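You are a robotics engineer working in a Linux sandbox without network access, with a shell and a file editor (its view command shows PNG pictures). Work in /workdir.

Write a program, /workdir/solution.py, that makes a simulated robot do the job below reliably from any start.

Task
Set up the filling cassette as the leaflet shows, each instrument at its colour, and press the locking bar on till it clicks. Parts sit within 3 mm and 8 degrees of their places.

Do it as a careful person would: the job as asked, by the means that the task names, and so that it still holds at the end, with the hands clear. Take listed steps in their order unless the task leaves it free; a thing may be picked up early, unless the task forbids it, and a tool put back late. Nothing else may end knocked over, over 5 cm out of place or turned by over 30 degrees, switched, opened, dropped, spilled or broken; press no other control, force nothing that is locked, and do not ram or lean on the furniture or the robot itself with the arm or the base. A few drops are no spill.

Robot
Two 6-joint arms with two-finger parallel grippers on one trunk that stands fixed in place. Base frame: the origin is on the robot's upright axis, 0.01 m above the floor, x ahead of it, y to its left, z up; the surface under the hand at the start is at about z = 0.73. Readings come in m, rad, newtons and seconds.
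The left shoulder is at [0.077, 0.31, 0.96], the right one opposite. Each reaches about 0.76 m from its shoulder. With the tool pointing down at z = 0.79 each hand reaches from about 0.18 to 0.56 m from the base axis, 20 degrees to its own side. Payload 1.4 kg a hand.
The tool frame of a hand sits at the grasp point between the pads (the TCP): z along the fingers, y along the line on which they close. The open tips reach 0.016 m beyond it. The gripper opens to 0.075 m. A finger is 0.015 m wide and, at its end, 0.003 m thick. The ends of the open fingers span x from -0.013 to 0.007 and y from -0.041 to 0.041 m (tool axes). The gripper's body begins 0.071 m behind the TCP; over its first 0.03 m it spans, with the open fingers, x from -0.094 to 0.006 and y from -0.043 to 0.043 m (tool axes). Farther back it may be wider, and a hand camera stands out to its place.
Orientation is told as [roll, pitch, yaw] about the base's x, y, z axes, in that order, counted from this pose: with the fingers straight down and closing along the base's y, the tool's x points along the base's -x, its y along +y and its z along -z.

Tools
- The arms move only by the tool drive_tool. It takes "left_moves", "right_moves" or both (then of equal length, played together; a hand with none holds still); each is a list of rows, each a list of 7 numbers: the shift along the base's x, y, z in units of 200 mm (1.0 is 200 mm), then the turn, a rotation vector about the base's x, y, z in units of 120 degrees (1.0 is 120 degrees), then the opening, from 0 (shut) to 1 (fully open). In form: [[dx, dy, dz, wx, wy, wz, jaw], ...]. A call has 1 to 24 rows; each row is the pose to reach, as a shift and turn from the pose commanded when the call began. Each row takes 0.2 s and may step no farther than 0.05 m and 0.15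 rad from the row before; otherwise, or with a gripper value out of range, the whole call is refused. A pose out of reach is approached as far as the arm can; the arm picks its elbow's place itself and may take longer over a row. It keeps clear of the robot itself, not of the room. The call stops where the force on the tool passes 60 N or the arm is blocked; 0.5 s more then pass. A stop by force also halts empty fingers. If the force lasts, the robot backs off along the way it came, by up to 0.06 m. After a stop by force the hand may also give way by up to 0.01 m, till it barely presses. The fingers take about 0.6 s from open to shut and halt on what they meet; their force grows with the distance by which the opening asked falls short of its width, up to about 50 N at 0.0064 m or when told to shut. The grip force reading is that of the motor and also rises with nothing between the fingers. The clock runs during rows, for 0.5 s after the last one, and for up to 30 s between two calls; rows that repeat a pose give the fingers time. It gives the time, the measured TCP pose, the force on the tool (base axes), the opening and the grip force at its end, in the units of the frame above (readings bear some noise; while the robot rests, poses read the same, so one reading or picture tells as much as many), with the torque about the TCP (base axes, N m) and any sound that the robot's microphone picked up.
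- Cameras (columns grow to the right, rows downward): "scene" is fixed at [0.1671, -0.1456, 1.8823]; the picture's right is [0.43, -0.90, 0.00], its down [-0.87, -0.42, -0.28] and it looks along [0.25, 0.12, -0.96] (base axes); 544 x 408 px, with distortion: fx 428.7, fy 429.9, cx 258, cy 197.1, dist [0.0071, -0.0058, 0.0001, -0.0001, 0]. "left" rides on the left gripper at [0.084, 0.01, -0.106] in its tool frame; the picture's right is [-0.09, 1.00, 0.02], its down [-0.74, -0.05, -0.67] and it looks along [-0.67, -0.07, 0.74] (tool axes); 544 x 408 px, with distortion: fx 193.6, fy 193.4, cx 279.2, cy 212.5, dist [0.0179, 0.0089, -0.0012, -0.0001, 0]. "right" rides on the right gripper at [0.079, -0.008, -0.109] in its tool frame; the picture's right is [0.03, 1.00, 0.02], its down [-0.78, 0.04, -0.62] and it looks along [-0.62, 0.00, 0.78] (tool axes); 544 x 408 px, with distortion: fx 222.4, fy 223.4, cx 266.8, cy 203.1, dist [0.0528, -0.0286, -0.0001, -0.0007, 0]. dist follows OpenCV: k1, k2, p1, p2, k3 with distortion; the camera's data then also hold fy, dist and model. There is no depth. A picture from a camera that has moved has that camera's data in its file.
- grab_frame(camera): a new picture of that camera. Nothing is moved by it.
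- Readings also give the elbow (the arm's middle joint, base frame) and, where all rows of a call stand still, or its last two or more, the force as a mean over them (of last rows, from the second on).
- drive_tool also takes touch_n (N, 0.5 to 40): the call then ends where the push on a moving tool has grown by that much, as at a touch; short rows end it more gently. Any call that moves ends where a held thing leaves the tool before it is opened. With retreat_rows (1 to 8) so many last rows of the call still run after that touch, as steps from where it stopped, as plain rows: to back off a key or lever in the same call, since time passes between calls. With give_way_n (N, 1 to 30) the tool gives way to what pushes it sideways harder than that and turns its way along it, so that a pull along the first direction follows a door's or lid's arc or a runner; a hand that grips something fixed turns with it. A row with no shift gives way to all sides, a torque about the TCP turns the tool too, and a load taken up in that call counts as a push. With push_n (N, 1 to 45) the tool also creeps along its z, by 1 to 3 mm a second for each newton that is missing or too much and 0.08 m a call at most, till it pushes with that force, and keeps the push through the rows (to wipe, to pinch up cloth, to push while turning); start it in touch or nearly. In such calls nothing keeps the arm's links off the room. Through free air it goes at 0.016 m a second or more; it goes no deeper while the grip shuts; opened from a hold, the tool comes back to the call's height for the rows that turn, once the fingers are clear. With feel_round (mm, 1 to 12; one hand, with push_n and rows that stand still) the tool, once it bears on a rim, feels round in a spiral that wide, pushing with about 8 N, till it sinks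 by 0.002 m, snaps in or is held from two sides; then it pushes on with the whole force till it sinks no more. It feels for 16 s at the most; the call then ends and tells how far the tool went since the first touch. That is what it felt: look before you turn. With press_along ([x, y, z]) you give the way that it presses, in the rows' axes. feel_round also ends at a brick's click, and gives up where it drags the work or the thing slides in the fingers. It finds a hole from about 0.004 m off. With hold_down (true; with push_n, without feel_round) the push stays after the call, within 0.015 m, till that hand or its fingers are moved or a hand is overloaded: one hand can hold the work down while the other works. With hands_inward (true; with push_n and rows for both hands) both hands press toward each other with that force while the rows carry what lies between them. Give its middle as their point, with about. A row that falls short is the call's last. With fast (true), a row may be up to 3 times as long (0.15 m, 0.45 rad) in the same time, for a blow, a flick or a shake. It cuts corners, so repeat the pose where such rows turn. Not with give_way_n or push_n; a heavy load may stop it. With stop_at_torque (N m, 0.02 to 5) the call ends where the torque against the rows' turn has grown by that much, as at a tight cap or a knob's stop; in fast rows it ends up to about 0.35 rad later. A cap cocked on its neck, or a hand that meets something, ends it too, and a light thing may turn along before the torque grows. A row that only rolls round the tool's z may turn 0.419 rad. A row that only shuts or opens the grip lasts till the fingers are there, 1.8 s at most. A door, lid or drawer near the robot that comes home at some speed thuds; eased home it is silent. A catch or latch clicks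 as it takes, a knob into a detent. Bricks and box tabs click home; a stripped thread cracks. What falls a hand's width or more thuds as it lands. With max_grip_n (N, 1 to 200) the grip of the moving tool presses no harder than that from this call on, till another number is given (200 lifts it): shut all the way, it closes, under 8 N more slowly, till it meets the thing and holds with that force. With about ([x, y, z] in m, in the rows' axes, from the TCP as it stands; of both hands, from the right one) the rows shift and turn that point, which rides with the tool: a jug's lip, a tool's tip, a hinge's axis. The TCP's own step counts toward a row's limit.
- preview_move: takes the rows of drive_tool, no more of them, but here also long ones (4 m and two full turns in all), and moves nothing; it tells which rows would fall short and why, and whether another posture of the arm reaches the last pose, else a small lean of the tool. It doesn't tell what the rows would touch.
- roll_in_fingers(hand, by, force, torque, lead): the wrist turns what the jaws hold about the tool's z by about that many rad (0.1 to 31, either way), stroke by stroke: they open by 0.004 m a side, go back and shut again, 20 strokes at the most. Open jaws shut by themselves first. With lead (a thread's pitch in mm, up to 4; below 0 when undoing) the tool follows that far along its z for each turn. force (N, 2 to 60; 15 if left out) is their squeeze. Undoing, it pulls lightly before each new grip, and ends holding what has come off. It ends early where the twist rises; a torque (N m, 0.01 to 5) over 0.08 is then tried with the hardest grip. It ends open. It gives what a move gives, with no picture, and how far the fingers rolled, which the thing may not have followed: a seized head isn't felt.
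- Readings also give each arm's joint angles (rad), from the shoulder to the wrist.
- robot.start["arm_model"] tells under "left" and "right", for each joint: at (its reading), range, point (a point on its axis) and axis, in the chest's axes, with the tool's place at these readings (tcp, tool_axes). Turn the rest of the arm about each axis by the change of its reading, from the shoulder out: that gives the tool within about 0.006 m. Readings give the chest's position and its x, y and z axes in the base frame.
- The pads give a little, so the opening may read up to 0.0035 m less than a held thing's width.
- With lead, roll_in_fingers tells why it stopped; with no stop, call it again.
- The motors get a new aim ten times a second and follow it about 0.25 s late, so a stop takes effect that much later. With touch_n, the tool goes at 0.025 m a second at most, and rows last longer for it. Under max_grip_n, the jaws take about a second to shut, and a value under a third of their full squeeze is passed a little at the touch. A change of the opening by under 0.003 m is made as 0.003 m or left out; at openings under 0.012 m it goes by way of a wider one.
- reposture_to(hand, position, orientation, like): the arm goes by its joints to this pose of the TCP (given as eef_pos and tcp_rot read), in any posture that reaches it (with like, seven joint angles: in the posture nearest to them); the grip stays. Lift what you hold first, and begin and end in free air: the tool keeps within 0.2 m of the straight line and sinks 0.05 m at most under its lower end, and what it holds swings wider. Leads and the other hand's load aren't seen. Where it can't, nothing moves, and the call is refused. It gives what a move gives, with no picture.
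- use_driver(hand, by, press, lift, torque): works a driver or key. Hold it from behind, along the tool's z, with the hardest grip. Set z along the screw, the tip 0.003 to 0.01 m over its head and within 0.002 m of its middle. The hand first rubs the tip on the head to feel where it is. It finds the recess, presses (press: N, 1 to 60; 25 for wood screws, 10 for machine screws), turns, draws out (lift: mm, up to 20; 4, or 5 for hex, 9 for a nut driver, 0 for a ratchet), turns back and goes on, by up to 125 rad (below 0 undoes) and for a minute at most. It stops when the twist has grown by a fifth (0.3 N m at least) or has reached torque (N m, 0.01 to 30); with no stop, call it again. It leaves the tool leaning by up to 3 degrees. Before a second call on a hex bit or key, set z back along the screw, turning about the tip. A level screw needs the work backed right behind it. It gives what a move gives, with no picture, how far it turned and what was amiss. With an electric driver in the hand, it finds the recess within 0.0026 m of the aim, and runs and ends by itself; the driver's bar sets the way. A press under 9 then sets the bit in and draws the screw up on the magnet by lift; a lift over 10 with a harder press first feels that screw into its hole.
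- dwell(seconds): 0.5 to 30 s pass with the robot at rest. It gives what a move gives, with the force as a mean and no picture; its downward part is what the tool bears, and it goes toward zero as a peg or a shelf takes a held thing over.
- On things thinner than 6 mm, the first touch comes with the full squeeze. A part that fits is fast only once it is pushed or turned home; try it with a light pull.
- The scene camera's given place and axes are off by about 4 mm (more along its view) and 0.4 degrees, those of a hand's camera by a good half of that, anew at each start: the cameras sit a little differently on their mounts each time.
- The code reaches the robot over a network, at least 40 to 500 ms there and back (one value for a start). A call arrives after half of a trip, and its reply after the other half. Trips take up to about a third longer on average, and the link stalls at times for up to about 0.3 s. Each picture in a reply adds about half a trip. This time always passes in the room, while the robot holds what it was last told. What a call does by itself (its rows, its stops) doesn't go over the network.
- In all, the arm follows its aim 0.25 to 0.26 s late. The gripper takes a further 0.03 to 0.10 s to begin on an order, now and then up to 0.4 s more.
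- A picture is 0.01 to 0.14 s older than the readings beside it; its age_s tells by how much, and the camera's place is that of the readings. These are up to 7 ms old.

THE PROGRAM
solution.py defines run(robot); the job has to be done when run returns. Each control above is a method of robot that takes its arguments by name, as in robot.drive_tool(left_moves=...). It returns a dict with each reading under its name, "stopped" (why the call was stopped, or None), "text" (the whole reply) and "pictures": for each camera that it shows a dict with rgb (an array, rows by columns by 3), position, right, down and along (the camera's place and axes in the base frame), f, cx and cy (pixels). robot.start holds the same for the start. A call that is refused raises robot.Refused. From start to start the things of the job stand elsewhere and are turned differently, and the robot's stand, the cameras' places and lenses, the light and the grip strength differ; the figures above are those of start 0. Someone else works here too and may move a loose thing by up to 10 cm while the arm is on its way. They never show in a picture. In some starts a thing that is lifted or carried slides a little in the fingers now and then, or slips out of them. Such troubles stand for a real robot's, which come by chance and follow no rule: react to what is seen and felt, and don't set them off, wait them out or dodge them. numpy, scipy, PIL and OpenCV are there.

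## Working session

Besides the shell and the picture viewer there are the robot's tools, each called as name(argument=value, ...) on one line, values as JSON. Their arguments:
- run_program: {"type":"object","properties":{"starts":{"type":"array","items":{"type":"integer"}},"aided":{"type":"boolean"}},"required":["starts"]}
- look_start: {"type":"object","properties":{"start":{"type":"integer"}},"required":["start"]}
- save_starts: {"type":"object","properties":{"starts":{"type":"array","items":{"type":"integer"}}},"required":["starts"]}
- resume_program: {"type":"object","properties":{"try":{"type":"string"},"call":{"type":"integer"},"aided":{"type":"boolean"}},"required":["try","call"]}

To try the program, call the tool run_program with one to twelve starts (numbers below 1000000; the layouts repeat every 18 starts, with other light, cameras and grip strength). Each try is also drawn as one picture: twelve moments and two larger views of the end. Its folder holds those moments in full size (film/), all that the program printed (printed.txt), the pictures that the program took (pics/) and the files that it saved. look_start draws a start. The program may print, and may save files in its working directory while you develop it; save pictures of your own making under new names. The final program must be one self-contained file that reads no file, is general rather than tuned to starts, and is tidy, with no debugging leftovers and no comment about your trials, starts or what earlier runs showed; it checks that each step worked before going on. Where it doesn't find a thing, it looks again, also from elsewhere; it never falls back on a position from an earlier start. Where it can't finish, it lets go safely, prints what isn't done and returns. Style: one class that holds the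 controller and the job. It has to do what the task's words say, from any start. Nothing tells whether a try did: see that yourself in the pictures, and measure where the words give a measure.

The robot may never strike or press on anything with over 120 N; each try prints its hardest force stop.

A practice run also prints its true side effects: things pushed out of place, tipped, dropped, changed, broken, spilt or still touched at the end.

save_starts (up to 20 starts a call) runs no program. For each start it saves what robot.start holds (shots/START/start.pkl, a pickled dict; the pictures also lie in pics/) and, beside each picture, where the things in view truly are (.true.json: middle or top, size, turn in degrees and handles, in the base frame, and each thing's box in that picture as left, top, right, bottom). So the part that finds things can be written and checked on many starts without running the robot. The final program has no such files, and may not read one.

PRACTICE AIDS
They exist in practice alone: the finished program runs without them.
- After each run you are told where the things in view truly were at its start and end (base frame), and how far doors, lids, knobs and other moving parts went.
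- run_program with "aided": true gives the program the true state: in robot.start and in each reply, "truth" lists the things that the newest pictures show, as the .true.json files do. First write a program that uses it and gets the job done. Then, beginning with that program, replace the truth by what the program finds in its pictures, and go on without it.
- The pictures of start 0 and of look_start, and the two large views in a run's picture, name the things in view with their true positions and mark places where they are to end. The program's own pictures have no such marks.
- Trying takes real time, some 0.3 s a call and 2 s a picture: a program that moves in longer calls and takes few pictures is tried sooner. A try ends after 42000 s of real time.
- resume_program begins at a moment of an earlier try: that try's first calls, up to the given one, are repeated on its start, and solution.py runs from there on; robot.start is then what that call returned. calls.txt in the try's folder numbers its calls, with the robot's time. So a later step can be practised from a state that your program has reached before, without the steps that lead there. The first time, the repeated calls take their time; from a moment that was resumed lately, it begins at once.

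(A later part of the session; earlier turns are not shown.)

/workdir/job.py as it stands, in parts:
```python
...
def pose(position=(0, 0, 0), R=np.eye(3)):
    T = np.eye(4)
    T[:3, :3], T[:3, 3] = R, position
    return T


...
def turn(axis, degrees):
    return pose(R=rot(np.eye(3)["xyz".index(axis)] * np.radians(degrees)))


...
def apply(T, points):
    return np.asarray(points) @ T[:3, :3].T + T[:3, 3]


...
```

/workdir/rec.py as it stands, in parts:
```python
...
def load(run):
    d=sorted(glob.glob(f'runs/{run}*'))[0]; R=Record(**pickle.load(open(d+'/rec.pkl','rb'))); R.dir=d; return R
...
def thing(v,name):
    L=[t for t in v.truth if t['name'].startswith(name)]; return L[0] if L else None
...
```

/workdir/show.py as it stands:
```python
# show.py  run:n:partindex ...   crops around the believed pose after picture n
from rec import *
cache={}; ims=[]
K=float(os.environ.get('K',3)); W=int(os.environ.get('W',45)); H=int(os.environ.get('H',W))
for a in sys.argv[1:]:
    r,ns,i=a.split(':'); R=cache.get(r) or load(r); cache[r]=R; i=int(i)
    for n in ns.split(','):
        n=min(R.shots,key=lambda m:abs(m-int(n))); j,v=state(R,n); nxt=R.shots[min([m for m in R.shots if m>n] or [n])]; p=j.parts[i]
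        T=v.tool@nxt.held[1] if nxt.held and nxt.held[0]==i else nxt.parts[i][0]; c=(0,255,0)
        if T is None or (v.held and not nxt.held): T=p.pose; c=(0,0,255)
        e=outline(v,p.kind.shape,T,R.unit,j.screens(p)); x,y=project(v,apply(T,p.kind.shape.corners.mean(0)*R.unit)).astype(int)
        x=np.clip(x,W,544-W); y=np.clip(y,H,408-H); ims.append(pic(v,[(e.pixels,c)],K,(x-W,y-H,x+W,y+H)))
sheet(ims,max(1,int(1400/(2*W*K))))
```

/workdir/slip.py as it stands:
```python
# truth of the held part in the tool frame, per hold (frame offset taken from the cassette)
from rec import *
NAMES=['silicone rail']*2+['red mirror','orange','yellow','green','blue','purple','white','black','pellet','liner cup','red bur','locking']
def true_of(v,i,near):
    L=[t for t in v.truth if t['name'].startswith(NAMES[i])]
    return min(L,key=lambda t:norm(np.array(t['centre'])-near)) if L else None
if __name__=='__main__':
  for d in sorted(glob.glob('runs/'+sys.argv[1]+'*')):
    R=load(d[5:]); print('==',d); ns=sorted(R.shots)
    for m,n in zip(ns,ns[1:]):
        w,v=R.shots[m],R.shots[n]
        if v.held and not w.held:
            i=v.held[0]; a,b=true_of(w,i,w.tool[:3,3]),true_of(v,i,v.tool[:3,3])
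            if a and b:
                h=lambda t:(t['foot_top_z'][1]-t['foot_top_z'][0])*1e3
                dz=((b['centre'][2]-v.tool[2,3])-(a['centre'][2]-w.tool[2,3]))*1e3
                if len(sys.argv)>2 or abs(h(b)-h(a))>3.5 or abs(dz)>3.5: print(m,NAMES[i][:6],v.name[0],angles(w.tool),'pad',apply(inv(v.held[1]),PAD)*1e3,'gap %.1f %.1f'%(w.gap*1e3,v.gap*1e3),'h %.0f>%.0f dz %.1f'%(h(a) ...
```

run_program(starts=[19,21,23,38,20,22,24,28], aided=true)

```text
start 19: the program ran to its end; ended at 1288 s after 684 calls; force stops 0; side effects: none; picture: runs/018_start19/film.png
truly, at the start (base frame, m): filling cassette middle [0.45, 0.002, 0.751], turned -86.0 degrees; silicone rail middle [0.385, -0.34, 0.749], turned 97.0 degrees; silicone rail middle [0.416, -0.331, 0.749], turned -79.0 degrees; red mirror middle [0.427, 0.271, 0.754], turned -79.0 degrees; orange explorer middle [0.41, 0.362, 0.754], turned -79.0 degrees; yellow pocket probe middle [0.439, 0.211, 0.754], turned -79.0 degrees; green excavator middle [0.399, 0.421, 0.754], turned -79.0 degrees; blue plugger middle [0.416, 0.332, 0.754], turned -79.0 degrees; purple burnisher middle [0.433, 0.241, 0.754], turned -79.0 degrees; white liner applicator middle [0.405, 0.391, 0.754], turned -79.0 degrees; black composite paddle middle [0.422, 0.301, 0.754], turned -79.0 degrees; red bur stand middle [0.515, -0.25, 0.758], turned 154.0 degrees; liner cup middle [0.506, -0.304, 0.753], turned 144.0 degrees; pellet holder middle [0.529, -0.395, 0.756], turned 120.0 degrees; locking bar middle [0.471, -0.321, 0.749], turned 95.0 degrees; grey drying tray middle [0.419, 0.316, 0.746], turned -79.0 degrees
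truly, at the end (base frame, m): filling cassette middle [0.451, 0.002, 0.751], turned -86.0 degrees; silicone rail middle [0.407, 0.024, 0.749], turned 94.0 degrees; silicone rail middle [0.491, 0.03, 0.749], turned -86.0 degrees; red mirror middle [0.441, 0.123, 0.754], turned -86.0 degrees; orange explorer middle [0.444, 0.096, 0.754], turned -86.0 degrees; yellow pocket probe middle [0.445, 0.069, 0.754], turned -86.0 degrees; green excavator middle [0.447, 0.04, 0.754], turned -86.0 degrees; blue plugger middle [0.45, 0.014, 0.754], turned -86.0 degrees; purple burnisher middle [0.451, -0.014, 0.754], turned 94.0 degrees; white liner applicator middle [0.453, -0.042, 0.754], turned -86.0 degrees; black composite paddle middle [0.455, -0.069, 0.754], turned -86.0 degrees; red bur stand middle [0.517, -0.117, 0.758], turned -86.0 degrees; liner cup middle [0.457, -0.122, 0.753], turned -104.0 degrees; pellet holder middle [0.396, -0.125, 0.757], turned -129.0 degrees; locking bar middle [0.449, 0.027, 0.771], turned 94.0 degrees; grey drying tray middle [0.419, 0.316, 0.746], turned -79.0 degrees
The cassette is set up, and the locking bar has clicked.
real 1390 s, 684 calls, 216 pictures, not seated: []

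start 21: the program ran to its end; ended at 1016 s after 575 calls; force stops 0; side effects: none; picture: runs/018_start21/film.png
truly, at the start (base frame, m): filling cassette middle [0.394, -0.124, 0.752], turned -91.0 degrees; silicone rail middle [0.289, -0.443, 0.75], turned 96.0 degrees; silicone rail middle [0.339, -0.434, 0.75], turned 101.0 degrees; red mirror middle [0.373, 0.153, 0.755], turned -84.0 degrees; orange explorer middle [0.363, 0.245, 0.755], turned -84.0 degrees; yellow pocket probe middle [0.38, 0.094, 0.755], turned -84.0 degrees; green excavator middle [0.357, 0.305, 0.755], turned -84.0 degrees; blue plugger middle [0.367, 0.215, 0.755], turned -84.0 degrees; purple burnisher middle [0.377, 0.124, 0.755], turned -84.0 degrees; white liner applicator middle [0.36, 0.275, 0.755], turned -84.0 degrees; black composite paddle middle [0.37, 0.184, 0.755], turned -84.0 degrees; red bur stand middle [0.438, -0.378, 0.76], turned 85.0 degrees; liner cup middle [0.429, -0.441, 0.754], turned 169.0 degrees; pellet holder middle [0.423, -0.504, 0.758], turned -104.0 degrees; locking bar middle [0.385, -0.449, 0.75], turned 92.0 degrees; cream fittings tray middle [0.371, -0.445, 0.739], turned -86.0 degrees
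truly, at the end (base frame, m): filling cassette middle [0.394, -0.124, 0.752], turned -91.0 degrees; silicone rail middle [0.352, -0.098, 0.75], turned 89.0 degrees; silicone rail middle [0.437, -0.099, 0.75], turned 89.0 degrees; red mirror middle [0.395, -0.002, 0.755], turned 89.0 degrees; orange explorer middle [0.396, -0.03, 0.755], turned -91.0 degrees; yellow pocket probe middle [0.395, -0.057, 0.755], turned -91.0 degrees; green excavator middle [0.393, -0.085, 0.755], turned -91.0 degrees; blue plugger middle [0.394, -0.112, 0.755], turned -91.0 degrees; purple burnisher middle [0.392, -0.14, 0.755], turned -91.0 degrees; white liner applicator middle [0.394, -0.168, 0.755], turned -91.0 degrees; black composite paddle middle [0.392, -0.194, 0.755], turned -91.0 degrees; red bur stand middle [0.449, -0.249, 0.76], turned -91.0 degrees; liner cup middle [0.352, -0.441, 0.756], turned -135.0 degrees; pellet holder middle [0.328, -0.246, 0.758], turned -91.0 degrees; locking bar middle [0.394, -0.099, 0.772], turned 89.0 degrees; cream fittings tray middle [0.371, -0.445, 0.739], turned -86.0 degrees
The cassette is set up, and the locking bar has clicked.
real 1135 s, 575 calls, 201 pictures, not seated: ['liner cup']

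start 23: the program ran to its end; ended at 1357 s after 807 calls; force stops 0; side effects: none; picture: runs/018_start23/film.png
truly, at the start (base frame, m): filling cassette middle [0.414, 0.006, 0.761], turned -87.0 degrees; silicone rail middle [0.347, -0.31, 0.759], turned 95.0 degrees; silicone rail middle [0.394, -0.318, 0.759], turned -80.0 degrees; red mirror middle [0.45, 0.264, 0.765], turned -89.0 degrees; orange explorer middle [0.448, 0.354, 0.765], turned -89.0 degrees; yellow pocket probe middle [0.452, 0.204, 0.765], turned -89.0 degrees; green excavator middle [0.447, 0.413, 0.765], turned -89.0 degrees; blue plugger middle [0.451, 0.234, 0.765], turned -89.0 degrees; purple burnisher middle [0.449, 0.324, 0.765], turned -89.0 degrees; white liner applicator middle [0.448, 0.383, 0.765], turned -89.0 degrees; black composite paddle middle [0.45, 0.293, 0.765], turned -89.0 degrees; red bur stand middle [0.513, -0.244, 0.769], turned -58.0 degrees; liner cup middle [0.516, -0.322, 0.763], turned 93.0 degrees; pellet holder middle [0.534, -0.367, 0.767], turned 61.0 degrees; locking bar middle [0.465, -0.305, 0.757], turned 92.0 degrees; cream fittings tray middle [0.445, -0.309, 0.748], turned -84.0 degrees
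truly, at the end (base frame, m): filling cassette middle [0.414, -0.002, 0.761], turned -86.0 degrees; silicone rail middle [0.371, 0.02, 0.759], turned 94.0 degrees; silicone rail middle [0.454, 0.026, 0.759], turned -86.0 degrees; red mirror middle [0.404, 0.117, 0.764], turned -86.0 degrees; orange explorer middle [0.407, 0.09, 0.764], turned -86.0 degrees; yellow pocket probe middle [0.409, 0.063, 0.764], turned -85.0 degrees; green excavator middle [0.412, 0.037, 0.764], turned -85.0 degrees; blue plugger middle [0.414, 0.009, 0.764], turned -86.0 degrees; purple burnisher middle [0.415, -0.017, 0.764], turned -86.0 degrees; white liner applicator middle [0.416, -0.043, 0.764], turned -86.0 degrees; black composite paddle middle [0.417, -0.07, 0.764], turned -86.0 degrees; red bur stand middle [0.479, -0.118, 0.769], turned 94.0 degrees; liner cup middle [0.349, -0.213, 0.763], turned 32.0 degrees; pellet holder middle [0.361, -0.126, 0.767], turned 143.0 degrees; locking bar middle [0.412, 0.023, 0.781], turned 94.0 degrees; cream fittings tray middle [0.446, -0.309, 0.748], turned -84.0 degrees
The cassette is set up, and the locking bar has clicked.
real 1527 s, 807 calls, 259 pictures, not seated: ['liner cup']

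start 38: the program ran to its end; ended at 2281 s after 1270 calls; force stops 0; side effects: none; picture: runs/018_start38/film.png
truly, at the start (base frame, m): filling cassette middle [0.469, 0.002, 0.753], turned -81.0 degrees; silicone rail middle [0.466, -0.325, 0.752], turned 108.0 degrees; silicone rail middle [0.507, -0.329, 0.752], turned 116.0 degrees; red mirror middle [0.457, 0.268, 0.756], turned -103.0 degrees; orange explorer middle [0.475, 0.347, 0.756], turned -103.0 degrees; yellow pocket probe middle [0.446, 0.216, 0.756], turned -103.0 degrees; green excavator middle [0.487, 0.399, 0.756], turned -103.0 degrees; blue plugger middle [0.469, 0.32, 0.756], turned -103.0 degrees; purple burnisher middle [0.452, 0.242, 0.756], turned -103.0 degrees; white liner applicator middle [0.481, 0.372, 0.756], turned -103.0 degrees; black composite paddle middle [0.463, 0.293, 0.756], turned -103.0 degrees; red bur stand middle [0.563, -0.217, 0.761], turned -148.0 degrees; liner cup middle [0.566, -0.284, 0.756], turned 128.0 degrees; pellet holder middle [0.605, -0.368, 0.759], turned -99.0 degrees; locking bar middle [0.535, -0.305, 0.752], turned 111.0 degrees; cream fittings tray middle [0.52, -0.311, 0.742], turned -69.0 degrees
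truly, at the end (base frame, m): filling cassette middle [0.469, 0.002, 0.753], turned -81.0 degrees; silicone rail middle [0.429, 0.018, 0.752], turned 99.0 degrees; silicone rail middle [0.502, 0.03, 0.752], turned 99.0 degrees; red mirror middle [0.45, 0.107, 0.756], turned -81.0 degrees; orange explorer middle [0.456, 0.084, 0.756], turned -81.0 degrees; yellow pocket probe middle [0.46, 0.06, 0.756], turned -81.0 degrees; green excavator middle [0.463, 0.036, 0.756], turned -81.0 degrees; blue plugger middle [0.441, 0.008, 0.757], turned 99.0 degrees; purple burnisher middle [0.472, -0.011, 0.756], turned -81.0 degrees; white liner applicator middle [0.477, -0.035, 0.756], turned 99.0 degrees; black composite paddle middle [0.48, -0.059, 0.756], turned -81.0 degrees; red bur stand middle [0.531, -0.096, 0.76], turned -122.0 degrees; liner cup middle [0.484, -0.106, 0.755], turned -148.0 degrees; pellet holder middle [0.432, -0.114, 0.759], turned -18.0 degrees; locking bar middle [0.466, 0.024, 0.771], turned 99.0 degrees; cream fittings tray middle [0.52, -0.311, 0.742], turned -69.0 degrees
The cassette is set up, and the locking bar has clicked.
real 2555 s, 1270 calls, 418 pictures, not seated: ['bur stand']

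start 20: the program ran to its end; ended at 1669 s after 896 calls; force stops 0; side effects: none; picture: runs/018_start20/film.png
truly, at the start (base frame, m): filling cassette middle [0.469, 0.002, 0.753], turned -80.0 degrees; silicone rail middle [0.466, -0.325, 0.752], turned 108.0 degrees; silicone rail middle [0.507, -0.329, 0.752], turned 116.0 degrees; red mirror middle [0.457, 0.268, 0.756], turned -103.0 degrees; orange explorer middle [0.475, 0.347, 0.756], turned -103.0 degrees; yellow pocket probe middle [0.446, 0.216, 0.756], turned -103.0 degrees; green excavator middle [0.487, 0.399, 0.756], turned -103.0 degrees; blue plugger middle [0.469, 0.321, 0.756], turned -103.0 degrees; purple burnisher middle [0.451, 0.242, 0.756], turned -103.0 degrees; white liner applicator middle [0.481, 0.372, 0.756], turned -103.0 degrees; black composite paddle middle [0.463, 0.294, 0.756], turned -103.0 degrees; red bur stand middle [0.563, -0.217, 0.761], turned -148.0 degrees; liner cup middle [0.566, -0.283, 0.756], turned 128.0 degrees; pellet holder middle [0.605, -0.368, 0.759], turned -99.0 degrees; locking bar middle [0.535, -0.305, 0.752], turned 111.0 degrees; cream fittings tray middle [0.52, -0.311, 0.742], turned -69.0 degrees
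truly, at the end (base frame, m): filling cassette middle [0.469, 0.002, 0.753], turned -80.0 degrees; silicone rail middle [0.429, 0.018, 0.752], turned 100.0 degrees; silicone rail middle [0.502, 0.03, 0.752], turned 100.0 degrees; red mirror middle [0.45, 0.107, 0.756], turned -81.0 degrees; orange explorer middle [0.455, 0.084, 0.756], turned -80.0 degrees; yellow pocket probe middle [0.459, 0.059, 0.756], turned -81.0 degrees; green excavator middle [0.464, 0.036, 0.756], turned -80.0 degrees; blue plugger middle [0.466, 0.012, 0.756], turned -80.0 degrees; purple burnisher middle [0.472, -0.012, 0.756], turned -81.0 degrees; white liner applicator middle [0.475, -0.036, 0.756], turned -80.0 degrees; black composite paddle middle [0.479, -0.06, 0.756], turned -81.0 degrees; red bur stand middle [0.537, -0.097, 0.76], turned 100.0 degrees; liner cup middle [0.484, -0.106, 0.755], turned 38.0 degrees; pellet holder middle [0.432, -0.114, 0.759], turned -169.0 degrees; locking bar middle [0.465, 0.024, 0.771], turned 99.0 degrees; cream fittings tray middle [0.52, -0.31, 0.742], turned -69.0 degrees
The cassette is set up, and the locking bar has clicked.
real 1952 s, 896 calls, 299 pictures, not seated: []

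start 22: the program ran to its end; ended at 1134 s after 642 calls; force stops 0; side effects: none; picture: runs/018_start22/film.png
truly, at the start (base frame, m): filling cassette middle [0.505, -0.052, 0.76], turned -94.0 degrees; silicone rail middle [0.497, -0.378, 0.759], turned 106.0 degrees; silicone rail middle [0.534, -0.392, 0.759], turned -76.0 degrees; red mirror middle [0.51, 0.2, 0.763], turned -98.0 degrees; orange explorer middle [0.522, 0.283, 0.763], turned -98.0 degrees; yellow pocket probe middle [0.503, 0.145, 0.763], turned -98.0 degrees; green excavator middle [0.529, 0.338, 0.763], turned -98.0 degrees; blue plugger middle [0.518, 0.255, 0.763], turned -98.0 degrees; purple burnisher middle [0.514, 0.227, 0.763], turned 82.0 degrees; white liner applicator middle [0.525, 0.31, 0.763], turned -98.0 degrees; black composite paddle middle [0.506, 0.173, 0.763], turned 82.0 degrees; red bur stand middle [0.589, -0.282, 0.768], turned 37.0 degrees; liner cup middle [0.612, -0.35, 0.763], turned -16.0 degrees; pellet holder middle [0.661, -0.398, 0.766], turned -108.0 degrees; locking bar middle [0.574, -0.369, 0.759], turned 109.0 degrees; cream fittings tray middle [0.563, -0.367, 0.749], turned -73.0 degrees
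truly, at the end (base frame, m): filling cassette middle [0.505, -0.052, 0.76], turned -94.0 degrees; silicone rail middle [0.469, -0.026, 0.759], turned 86.0 degrees; silicone rail middle [0.545, -0.031, 0.759], turned -94.0 degrees; red mirror middle [0.512, 0.059, 0.763], turned 86.0 degrees; orange explorer middle [0.51, 0.033, 0.763], turned -94.0 degrees; yellow pocket probe middle [0.51, 0.009, 0.763], turned -94.0 degrees; green excavator middle [0.507, -0.016, 0.763], turned -94.0 degrees; blue plugger middle [0.506, -0.041, 0.763], turned -93.0 degrees; purple burnisher middle [0.503, -0.066, 0.763], turned 86.0 degrees; white liner applicator middle [0.502, -0.091, 0.763], turned -94.0 degrees; black composite paddle middle [0.502, -0.116, 0.763], turned 86.0 degrees; red bur stand middle [0.551, -0.168, 0.767], turned -93.0 degrees; liner cup middle [0.495, -0.165, 0.763], turned 76.0 degrees; pellet holder middle [0.44, -0.161, 0.766], turned 90.0 degrees; locking bar middle [0.507, -0.029, 0.779], turned 86.0 degrees; cream fittings tray middle [0.564, -0.367, 0.749], turned -73.0 degrees
The cassette is set up, and the locking bar has clicked.
real 1222 s, 642 calls, 203 pictures, not seated: []

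start 24: the program ran to its end; ended at 1560 s after 930 calls; force stops 0; side effects: none; picture: runs/018_start24/film.png
truly, at the start (base frame, m): filling cassette middle [0.527, -0.026, 0.761], turned -83.0 degrees; silicone rail middle [0.463, -0.393, 0.759], turned 100.0 degrees; silicone rail middle [0.494, -0.381, 0.759], turned 98.0 degrees; red mirror middle [0.5, 0.244, 0.764], turned -92.0 degrees; orange explorer middle [0.504, 0.335, 0.764], turned -92.0 degrees; yellow pocket probe middle [0.498, 0.184, 0.764], turned -92.0 degrees; green excavator middle [0.506, 0.395, 0.764], turned -92.0 degrees; blue plugger middle [0.503, 0.305, 0.764], turned -92.0 degrees; purple burnisher middle [0.505, 0.364, 0.764], turned 88.0 degrees; white liner applicator middle [0.499, 0.214, 0.764], turned 88.0 degrees; black composite paddle middle [0.501, 0.274, 0.764], turned -92.0 degrees; red bur stand middle [0.582, -0.289, 0.768], turned 151.0 degrees; liner cup middle [0.591, -0.36, 0.763], turned -59.0 degrees; pellet holder middle [0.616, -0.434, 0.767], turned 88.0 degrees; locking bar middle [0.54, -0.353, 0.759], turned 103.0 degrees; cream fittings tray middle [0.525, -0.366, 0.748], turned -73.0 degrees
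truly, at the end (base frame, m): filling cassette middle [0.529, -0.03, 0.761], turned -83.0 degrees; silicone rail middle [0.484, -0.01, 0.759], turned 97.0 degrees; silicone rail middle [0.567, 0.001, 0.759], turned 97.0 degrees; red mirror middle [0.514, 0.089, 0.764], turned -83.0 degrees; orange explorer middle [0.517, 0.063, 0.764], turned -83.0 degrees; yellow pocket probe middle [0.52, 0.036, 0.764], turned -83.0 degrees; green excavator middle [0.523, 0.009, 0.764], turned -83.0 degrees; blue plugger middle [0.528, -0.018, 0.764], turned 97.0 degrees; purple burnisher middle [0.528, -0.045, 0.764], turned 97.0 degrees; white liner applicator middle [0.498, 0.154, 0.747], turned -92.0 degrees; black composite paddle middle [0.536, -0.099, 0.764], turned 98.0 degrees; red bur stand middle [0.598, -0.136, 0.767], turned 97.0 degrees; liner cup middle [0.541, -0.15, 0.763], turned 104.0 degrees; pellet holder middle [0.482, -0.158, 0.767], turned -169.0 degrees; locking bar middle [0.525, -0.005, 0.78], turned 97.0 degrees; cream fittings tray middle [0.522, -0.366, 0.748], turned -73.0 degrees
The cassette is set up, and the locking bar has clicked.
real 1724 s, 930 calls, 283 pictures, not seated: ['white instrument', 'bur stand']

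start 28: the program ran to its end; ended at 1962 s after 1116 calls; force stops 0; side effects: none; picture: runs/018_start28/film.png
truly, at the start (base frame, m): filling cassette middle [0.506, -0.07, 0.756], turned 155.0 degrees; silicone rail middle [0.428, -0.379, 0.754], turned 80.0 degrees; silicone rail middle [0.468, -0.395, 0.754], turned 83.0 degrees; red mirror middle [0.517, 0.193, 0.759], turned -87.0 degrees; orange explorer middle [0.512, 0.28, 0.759], turned -87.0 degrees; yellow pocket probe middle [0.521, 0.135, 0.759], turned -87.0 degrees; green excavator middle [0.509, 0.338, 0.759], turned -87.0 degrees; blue plugger middle [0.514, 0.251, 0.759], turned -87.0 degrees; purple burnisher middle [0.52, 0.164, 0.759], turned -87.0 degrees; white liner applicator middle [0.511, 0.308, 0.759], turned -87.0 degrees; black composite paddle middle [0.516, 0.221, 0.759], turned -87.0 degrees; red bur stand middle [0.571, -0.355, 0.763], turned -131.0 degrees; liner cup middle [0.569, -0.42, 0.758], turned 60.0 degrees; pellet holder middle [0.563, -0.521, 0.762], turned 31.0 degrees; locking bar middle [0.511, -0.407, 0.754], turned 87.0 degrees; cream fittings tray middle [0.495, -0.406, 0.744], turned -93.0 degrees
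truly, at the end (base frame, m): filling cassette middle [0.505, -0.07, 0.756], turned 155.0 degrees; silicone rail middle [0.544, -0.044, 0.754], turned 155.0 degrees; silicone rail middle [0.51, -0.116, 0.754], turned 155.0 degrees; red mirror middle [0.61, -0.117, 0.759], turned 155.0 degrees; orange explorer middle [0.586, -0.108, 0.759], turned -25.0 degrees; yellow pocket probe middle [0.562, -0.096, 0.759], turned -25.0 degrees; green excavator middle [0.539, -0.085, 0.759], turned 155.0 degrees; blue plugger middle [0.516, -0.075, 0.759], turned 155.0 degrees; purple burnisher middle [0.492, -0.062, 0.759], turned 155.0 degrees; white liner applicator middle [0.469, -0.052, 0.759], turned 155.0 degrees; black composite paddle middle [0.445, -0.042, 0.759], turned -25.0 degrees; red bur stand middle [0.374, -0.067, 0.762], turned 176.0 degrees; liner cup middle [0.401, -0.017, 0.758], turned 135.0 degrees; pellet holder middle [0.425, 0.034, 0.762], turned 45.0 degrees; locking bar middle [0.526, -0.08, 0.775], turned 155.0 degrees; cream fittings tray middle [0.495, -0.406, 0.744], turned -93.0 degrees
The cassette is set up, and the locking bar has clicked.
real 2361 s, 1116 calls, 355 pictures, not seated: ['bur stand']
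```

```bash
cd /workdir && python3 drops.py 018; grep ROOM runs/018*/log.txt
```

```text
== 018_start19
  ok: rai rai red gre!! pur bla pel t90 lin bur t90 loc t87!!
== 018_start20
  ok: rai rai yel whi bla pel t90!!!!! lin!! bur loc
== 018_start21
  384 liner  [164 3 20] y113 t59 SffRdRRR!413could not SffR!419not where SffR!not where SffR!not where SffR!not where SffR!not where 
  ok: rai red pel bur t90 loc
== 018_start22
  ok: red pel lin! bur t90 loc
== 018_start23
  441 liner  [ 98 -29 20] y137 t90 SffRdPRdRfRdRRRdPRdRRdRRR!589could not SffRdPRRdRRR!642could not SffRd
  ok: ora blu! pur whi bla! pel bur loc t90
== 018_start24
  375 white  [-171 -6 6] y173 t111 SfR!389fingers m SfR!405fingers m SfR!fingers m SfR!fingers m SfR!fingers m S6fS8f!no grip 
  800 bur st [110 59 24] y0 t91 SfR!815fingers m Sf!819no grip SfP!a pose SfR!fingers m Sf!no grip SfR!fingers m 
  ok: rai rai red yel blu bla! pel t90 lin t52 loc
== 018_start28
  ok: rai red gre bla pel lin bur t90 loc
== 018_start38
  645 bur st [109 55 24] y0 t90 SffPPP!668not in SffPdddddd!756does not SffPdddddd!does not !a pose SffPdddddd!does not SffPdddddd!does not 
  ok: rai yel blu! pur whi pel lin t90 loc t90
runs/018_start19/log.txt:ROOM 240 left yaw -85 pitch 5 roll -0 [  1.3 -13.9  -0. ]
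runs/018_start23/log.txt:ROOM 219 left yaw -88 pitch 5 roll -0 [  0.5 -14.   -0. ]
runs/018_start24/log.txt:ROOM 508 left yaw -84 pitch 20 roll -1 [  1.5 -13.9  -0.1]
```

```bash
cd /workdir && cat > w8.py <<'EOF'
# true track of a part:  run part from to
from slip import *
R=load(sys.argv[1]); i=int(sys.argv[2]); last=None
for n in sorted(R.shots):
    v=R.shots[n]; t=true_of(v,i,0); c=thing(v,'filling') or c if n>min(R.shots) else thing(v,'filling')
    if t and c and int(sys.argv[3])<=n<=int(sys.argv[4]):
        s=np.r_[apply(inv(pose(np.r_[c['centre'][:2],c['foot_top_z'][0]])@turn('z',c['yaw'])),t['centre'])/R.unit,(t['yaw']-c['yaw'])%180,t['tilt']].round().astype(int)
        if last is None or abs((s-last)*[1,1,1,0,.2]).max()>2: print(n,*s,end=' | '); last=s
print()
EOF
python3 w8.py 018_start38 6 200 1300; python3 w8.py 018_start38 13 200 1300; grep -E "JUDGE .* blue|DROP .* lock|GIVEUP" runs/018_start38/log.txt; python3 w8.py 018_start28 12 200 1300; grep -E "(JUDGE|DROP|SETBACK|GIVEUP) .* bur" runs/018_start28/log.txt | cut -c1-60 | head -20;  python3 w8.py 018_start23 11 441 700; python3 w8.py 018_start21 11 380 450;  K=2.5 W=35 python3 show.py 018_start21:409,411,413,415,417,419:11 018_start38:650,652,654,656,658,670:12 018_start23:470,490,492,494,515,517:11
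```

```text
202 -337 53 20 158 7 | 231 -41 3 29 0 160 | 287 -11 -36 50 179 163 | 289 -13 -34 35 0 162 | 291 -12 -33 24 0 163 | 296 -12 -33 21 1 175 | 1168 -10 -30 21 1 173 | 
202 337 18 16 12 0 | 617 343 18 16 13 0 | 1200 63 23 33 4 90 | 1214 357 -12 42 16 92 | 1216 356 -12 28 16 91 | 1218 355 -11 15 17 91 | 1234 355 -12 45 17 42 | 1236 355 -11 31 17 42 | 1238 354 -9 19 17 42 | 1243 356 -13 16 17 0 | 1255 -26 -1 64 1 1 | 1257 -24 -1 50 1 0 | 1259 -24 1 38 1 0 | 
  JUDGE 296 blue instrument True [-1.1  0.4 -0. ] 0.33
GIVEUP 1027 bur stand the bur stand does not go in
  JUDGE 1034 blue instrument True [-0.5  0.3 -0. ] 0.37
  JUDGE 1139 blue instrument False [-3.2  0.3 -0. ] 0.36
  JUDGE 1143 blue instrument False [-1.2  0.4 -0. ] 0.41
  JUDGE 1157 blue instrument False [-2.7  0.1 -0. ] 0.36
  JUDGE 1159 blue instrument False [-2.7  0.1  0. ] 0.40
  JUDGE 1177 blue instrument True [-1.4 -0.4 -0. ] 0.33
  JUDGE 1183 blue instrument True [-1.2 -0.7  0. ] 0.43
DROP 1198 locking bar
205 -180 232 25 74 0 | 530 84 65 28 15 90 | 545 126 49 41 47 83 | 551 125 56 29 158 82 | 561 122 54 28 156 82 | 575 127 54 30 148 82 | 590 124 55 33 13 83 | 592 122 52 27 174 84 | 594 123 55 30 1 84 | 596 124 58 32 6 84 | 600 122 57 25 38 87 | 602 123 58 30 41 88 | 606 122 56 35 50 87 | 608 122 57 26 47 87 | 637 123 55 46 171 87 | 639 123 55 31 175 86 | 641 123 55 27 177 79 | 643 125 56 30 179 79 | 653 125 54 27 0 79 | 655 126 55 31 1 79 | 658 122 55 30 3 85 | 665 117 53 26 0 87 | 667 119 56 30 10 86 | 669 125 55 30 7 85 | 671 128 55 31 4 85 | 678 121 54 31 7 86 | 680 118 54 31 1 86 | 682 121 55 31 4 85 | 684 122 55 25 5 85 | 706 123 58 25 144 93 | 709 124 55 42 177 86 | 711 123 55 31 178 86 | 717 122 54 25 0 85 | 719 122 54 28 179 85 | 725 125 54 30 0 85 | 728 121 55 32 2 85 | 730 122 54 25 2 85 |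 735 126 53 32 0 85 | 738 127 55 29 1 85 | 744 121 55 32 2 85 | 746 117 56 26 2 86 | 756 122 56 24 153 102 | 772 122 54 43 1 88 | 774 123 55 30 176 87 | 776 123 55 25 175 87 | 781 122 56 30 177 88 | 783 123 55 25 174 87 | 785 123 55 29 175 87 | 795 126 55 30 179 82 | 798 122 56 31 2 85 | 800 123 55 24 178 85 | 802 123 55 29 179 85 | 804 126 55 31 179 86 | 812 120 54 31 0 85 | 814 120 54 27 175 85 | 823 122 56 24 153 101 | 836 125 57 42 178 100 | 842 128 53 33 0 99 | 862 128 54 28 178 81 | 864 122 57 30 3 83 | 869 123 54 25 178 86 | 871 123 55 29 3 86 | 874 127 56 30 2 86 | 887 122 56 31 2 84 | 891 123 54 25 179 86 | 893 123 54 32 179 86 | 898 127 55 31 0 85 | 906 124 53 32 0 84 | 910 123 55 24 3 85 | 919 123 55 22 0 101 | 933 127 56 47 1 102 | 937 129 56 34 1 101 | 944 136 57 32 3 98 | 946 131 58 33 179 99 | 952 127 57 35 2 102 | 964 126 55 30 173 88 | 974 123 56 28 178 82 | 983 123 54 25 163 88 | 987 122 54 29 158 88 | 992 120 56 26 169 88 | 1000 123 54 27 158 89 | 1016 119 56 27 175 88 | 1027 123 55 22 0 101 | 1055 126 54 45 1 99 | 1061 121 53 24 21 102 | 
DROP 528 bur stand
  JUDGE 613 bur stand True [-1.5 -0.7  0. ] 0.59
  JUDGE 619 bur stand False [-4.5  2.   0. ] 0.48
  JUDGE 622 bur stand False [-3.6  2.1  0. ] 0.33
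  JUDGE 627 bur stand False [-3.9  1.2  0. ] 0.48
SETBACK 685 the bur stand does not go in
  JUDGE 698 bur stand False [-3.1  2.1  0. ] 0.38
SETBACK 747 the bur stand does not go in
  JUDGE 759 bur stand False [-4.7  0.1  0. ] 0.43
SETBACK 815 the bur stand does not go in
  JUDGE 825 bur stand False [-3.8 -0.8  0. ] 0.46
SETBACK 911 the bur stand does not go in
  JUDGE 923 bur stand False [-3.2 -0.1  0. ] 0.59
SETBACK 1019 the bur stand does not go in
  JUDGE 1030 bur stand False [-3.1 -0.3  0. ] 0.45
  JUDGE 1033 bur stand False [-3.6  0.5  0. ] 0.60
  JUDGE 1036 bur stand False [-3.1 -0.1  0. ] 0.53
SETBACK 1036 the bur stand could not be measured
  JUDGE 1044 bur stand False [-2.9  0.7  0. ] 0.54
SETBACK 1055 the bur stand has turned too far in the fingers
445 98 -29 20 137 90 | 459 314 81 46 39 156 | 461 315 82 32 38 156 | 463 317 87 24 39 157 | 468 316 86 19 42 180 | 481 307 86 53 54 132 | 483 306 86 43 55 132 | 485 306 85 31 55 132 | 490 296 88 19 35 180 | 504 283 86 54 47 132 | 506 284 86 42 48 131 | 508 284 87 30 48 131 | 513 283 102 20 109 90 | 529 319 83 46 75 156 | 531 318 82 34 75 156 | 533 319 84 24 75 157 | 538 318 85 19 73 180 | 551 320 87 22 73 180 | 554 309 85 54 79 132 | 556 309 84 43 80 132 | 558 310 85 31 80 132 | 563 299 89 19 62 180 | 575 285 89 53 72 132 | 577 285 90 42 72 131 | 579 285 91 30 73 131 | 584 284 103 20 92 90 | 606 235 -85 49 138 157 | 608 234 -84 36 138 157 | 610 233 -84 24 139 157 | 615 234 -83 22 139 169 | 629 225 -86 65 133 133 | 631 223 -89 53 130 135 | 633 224 -87 43 130 135 | 638 218 -86 22 139 168 | 660 212 -85 62 131 131 | 662 212 -86 51 128 133 | 664 212 -86 39 128 133 | 668 199 -77 19 118 180 | 
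381 300 38 20 80 0 | 386 164 3 20 113 59 | 400 299 -45 47 164 60 | 402 298 -46 36 163 61 | 404 298 -46 26 164 61 | 409 304 -36 22 136 90 | 
```

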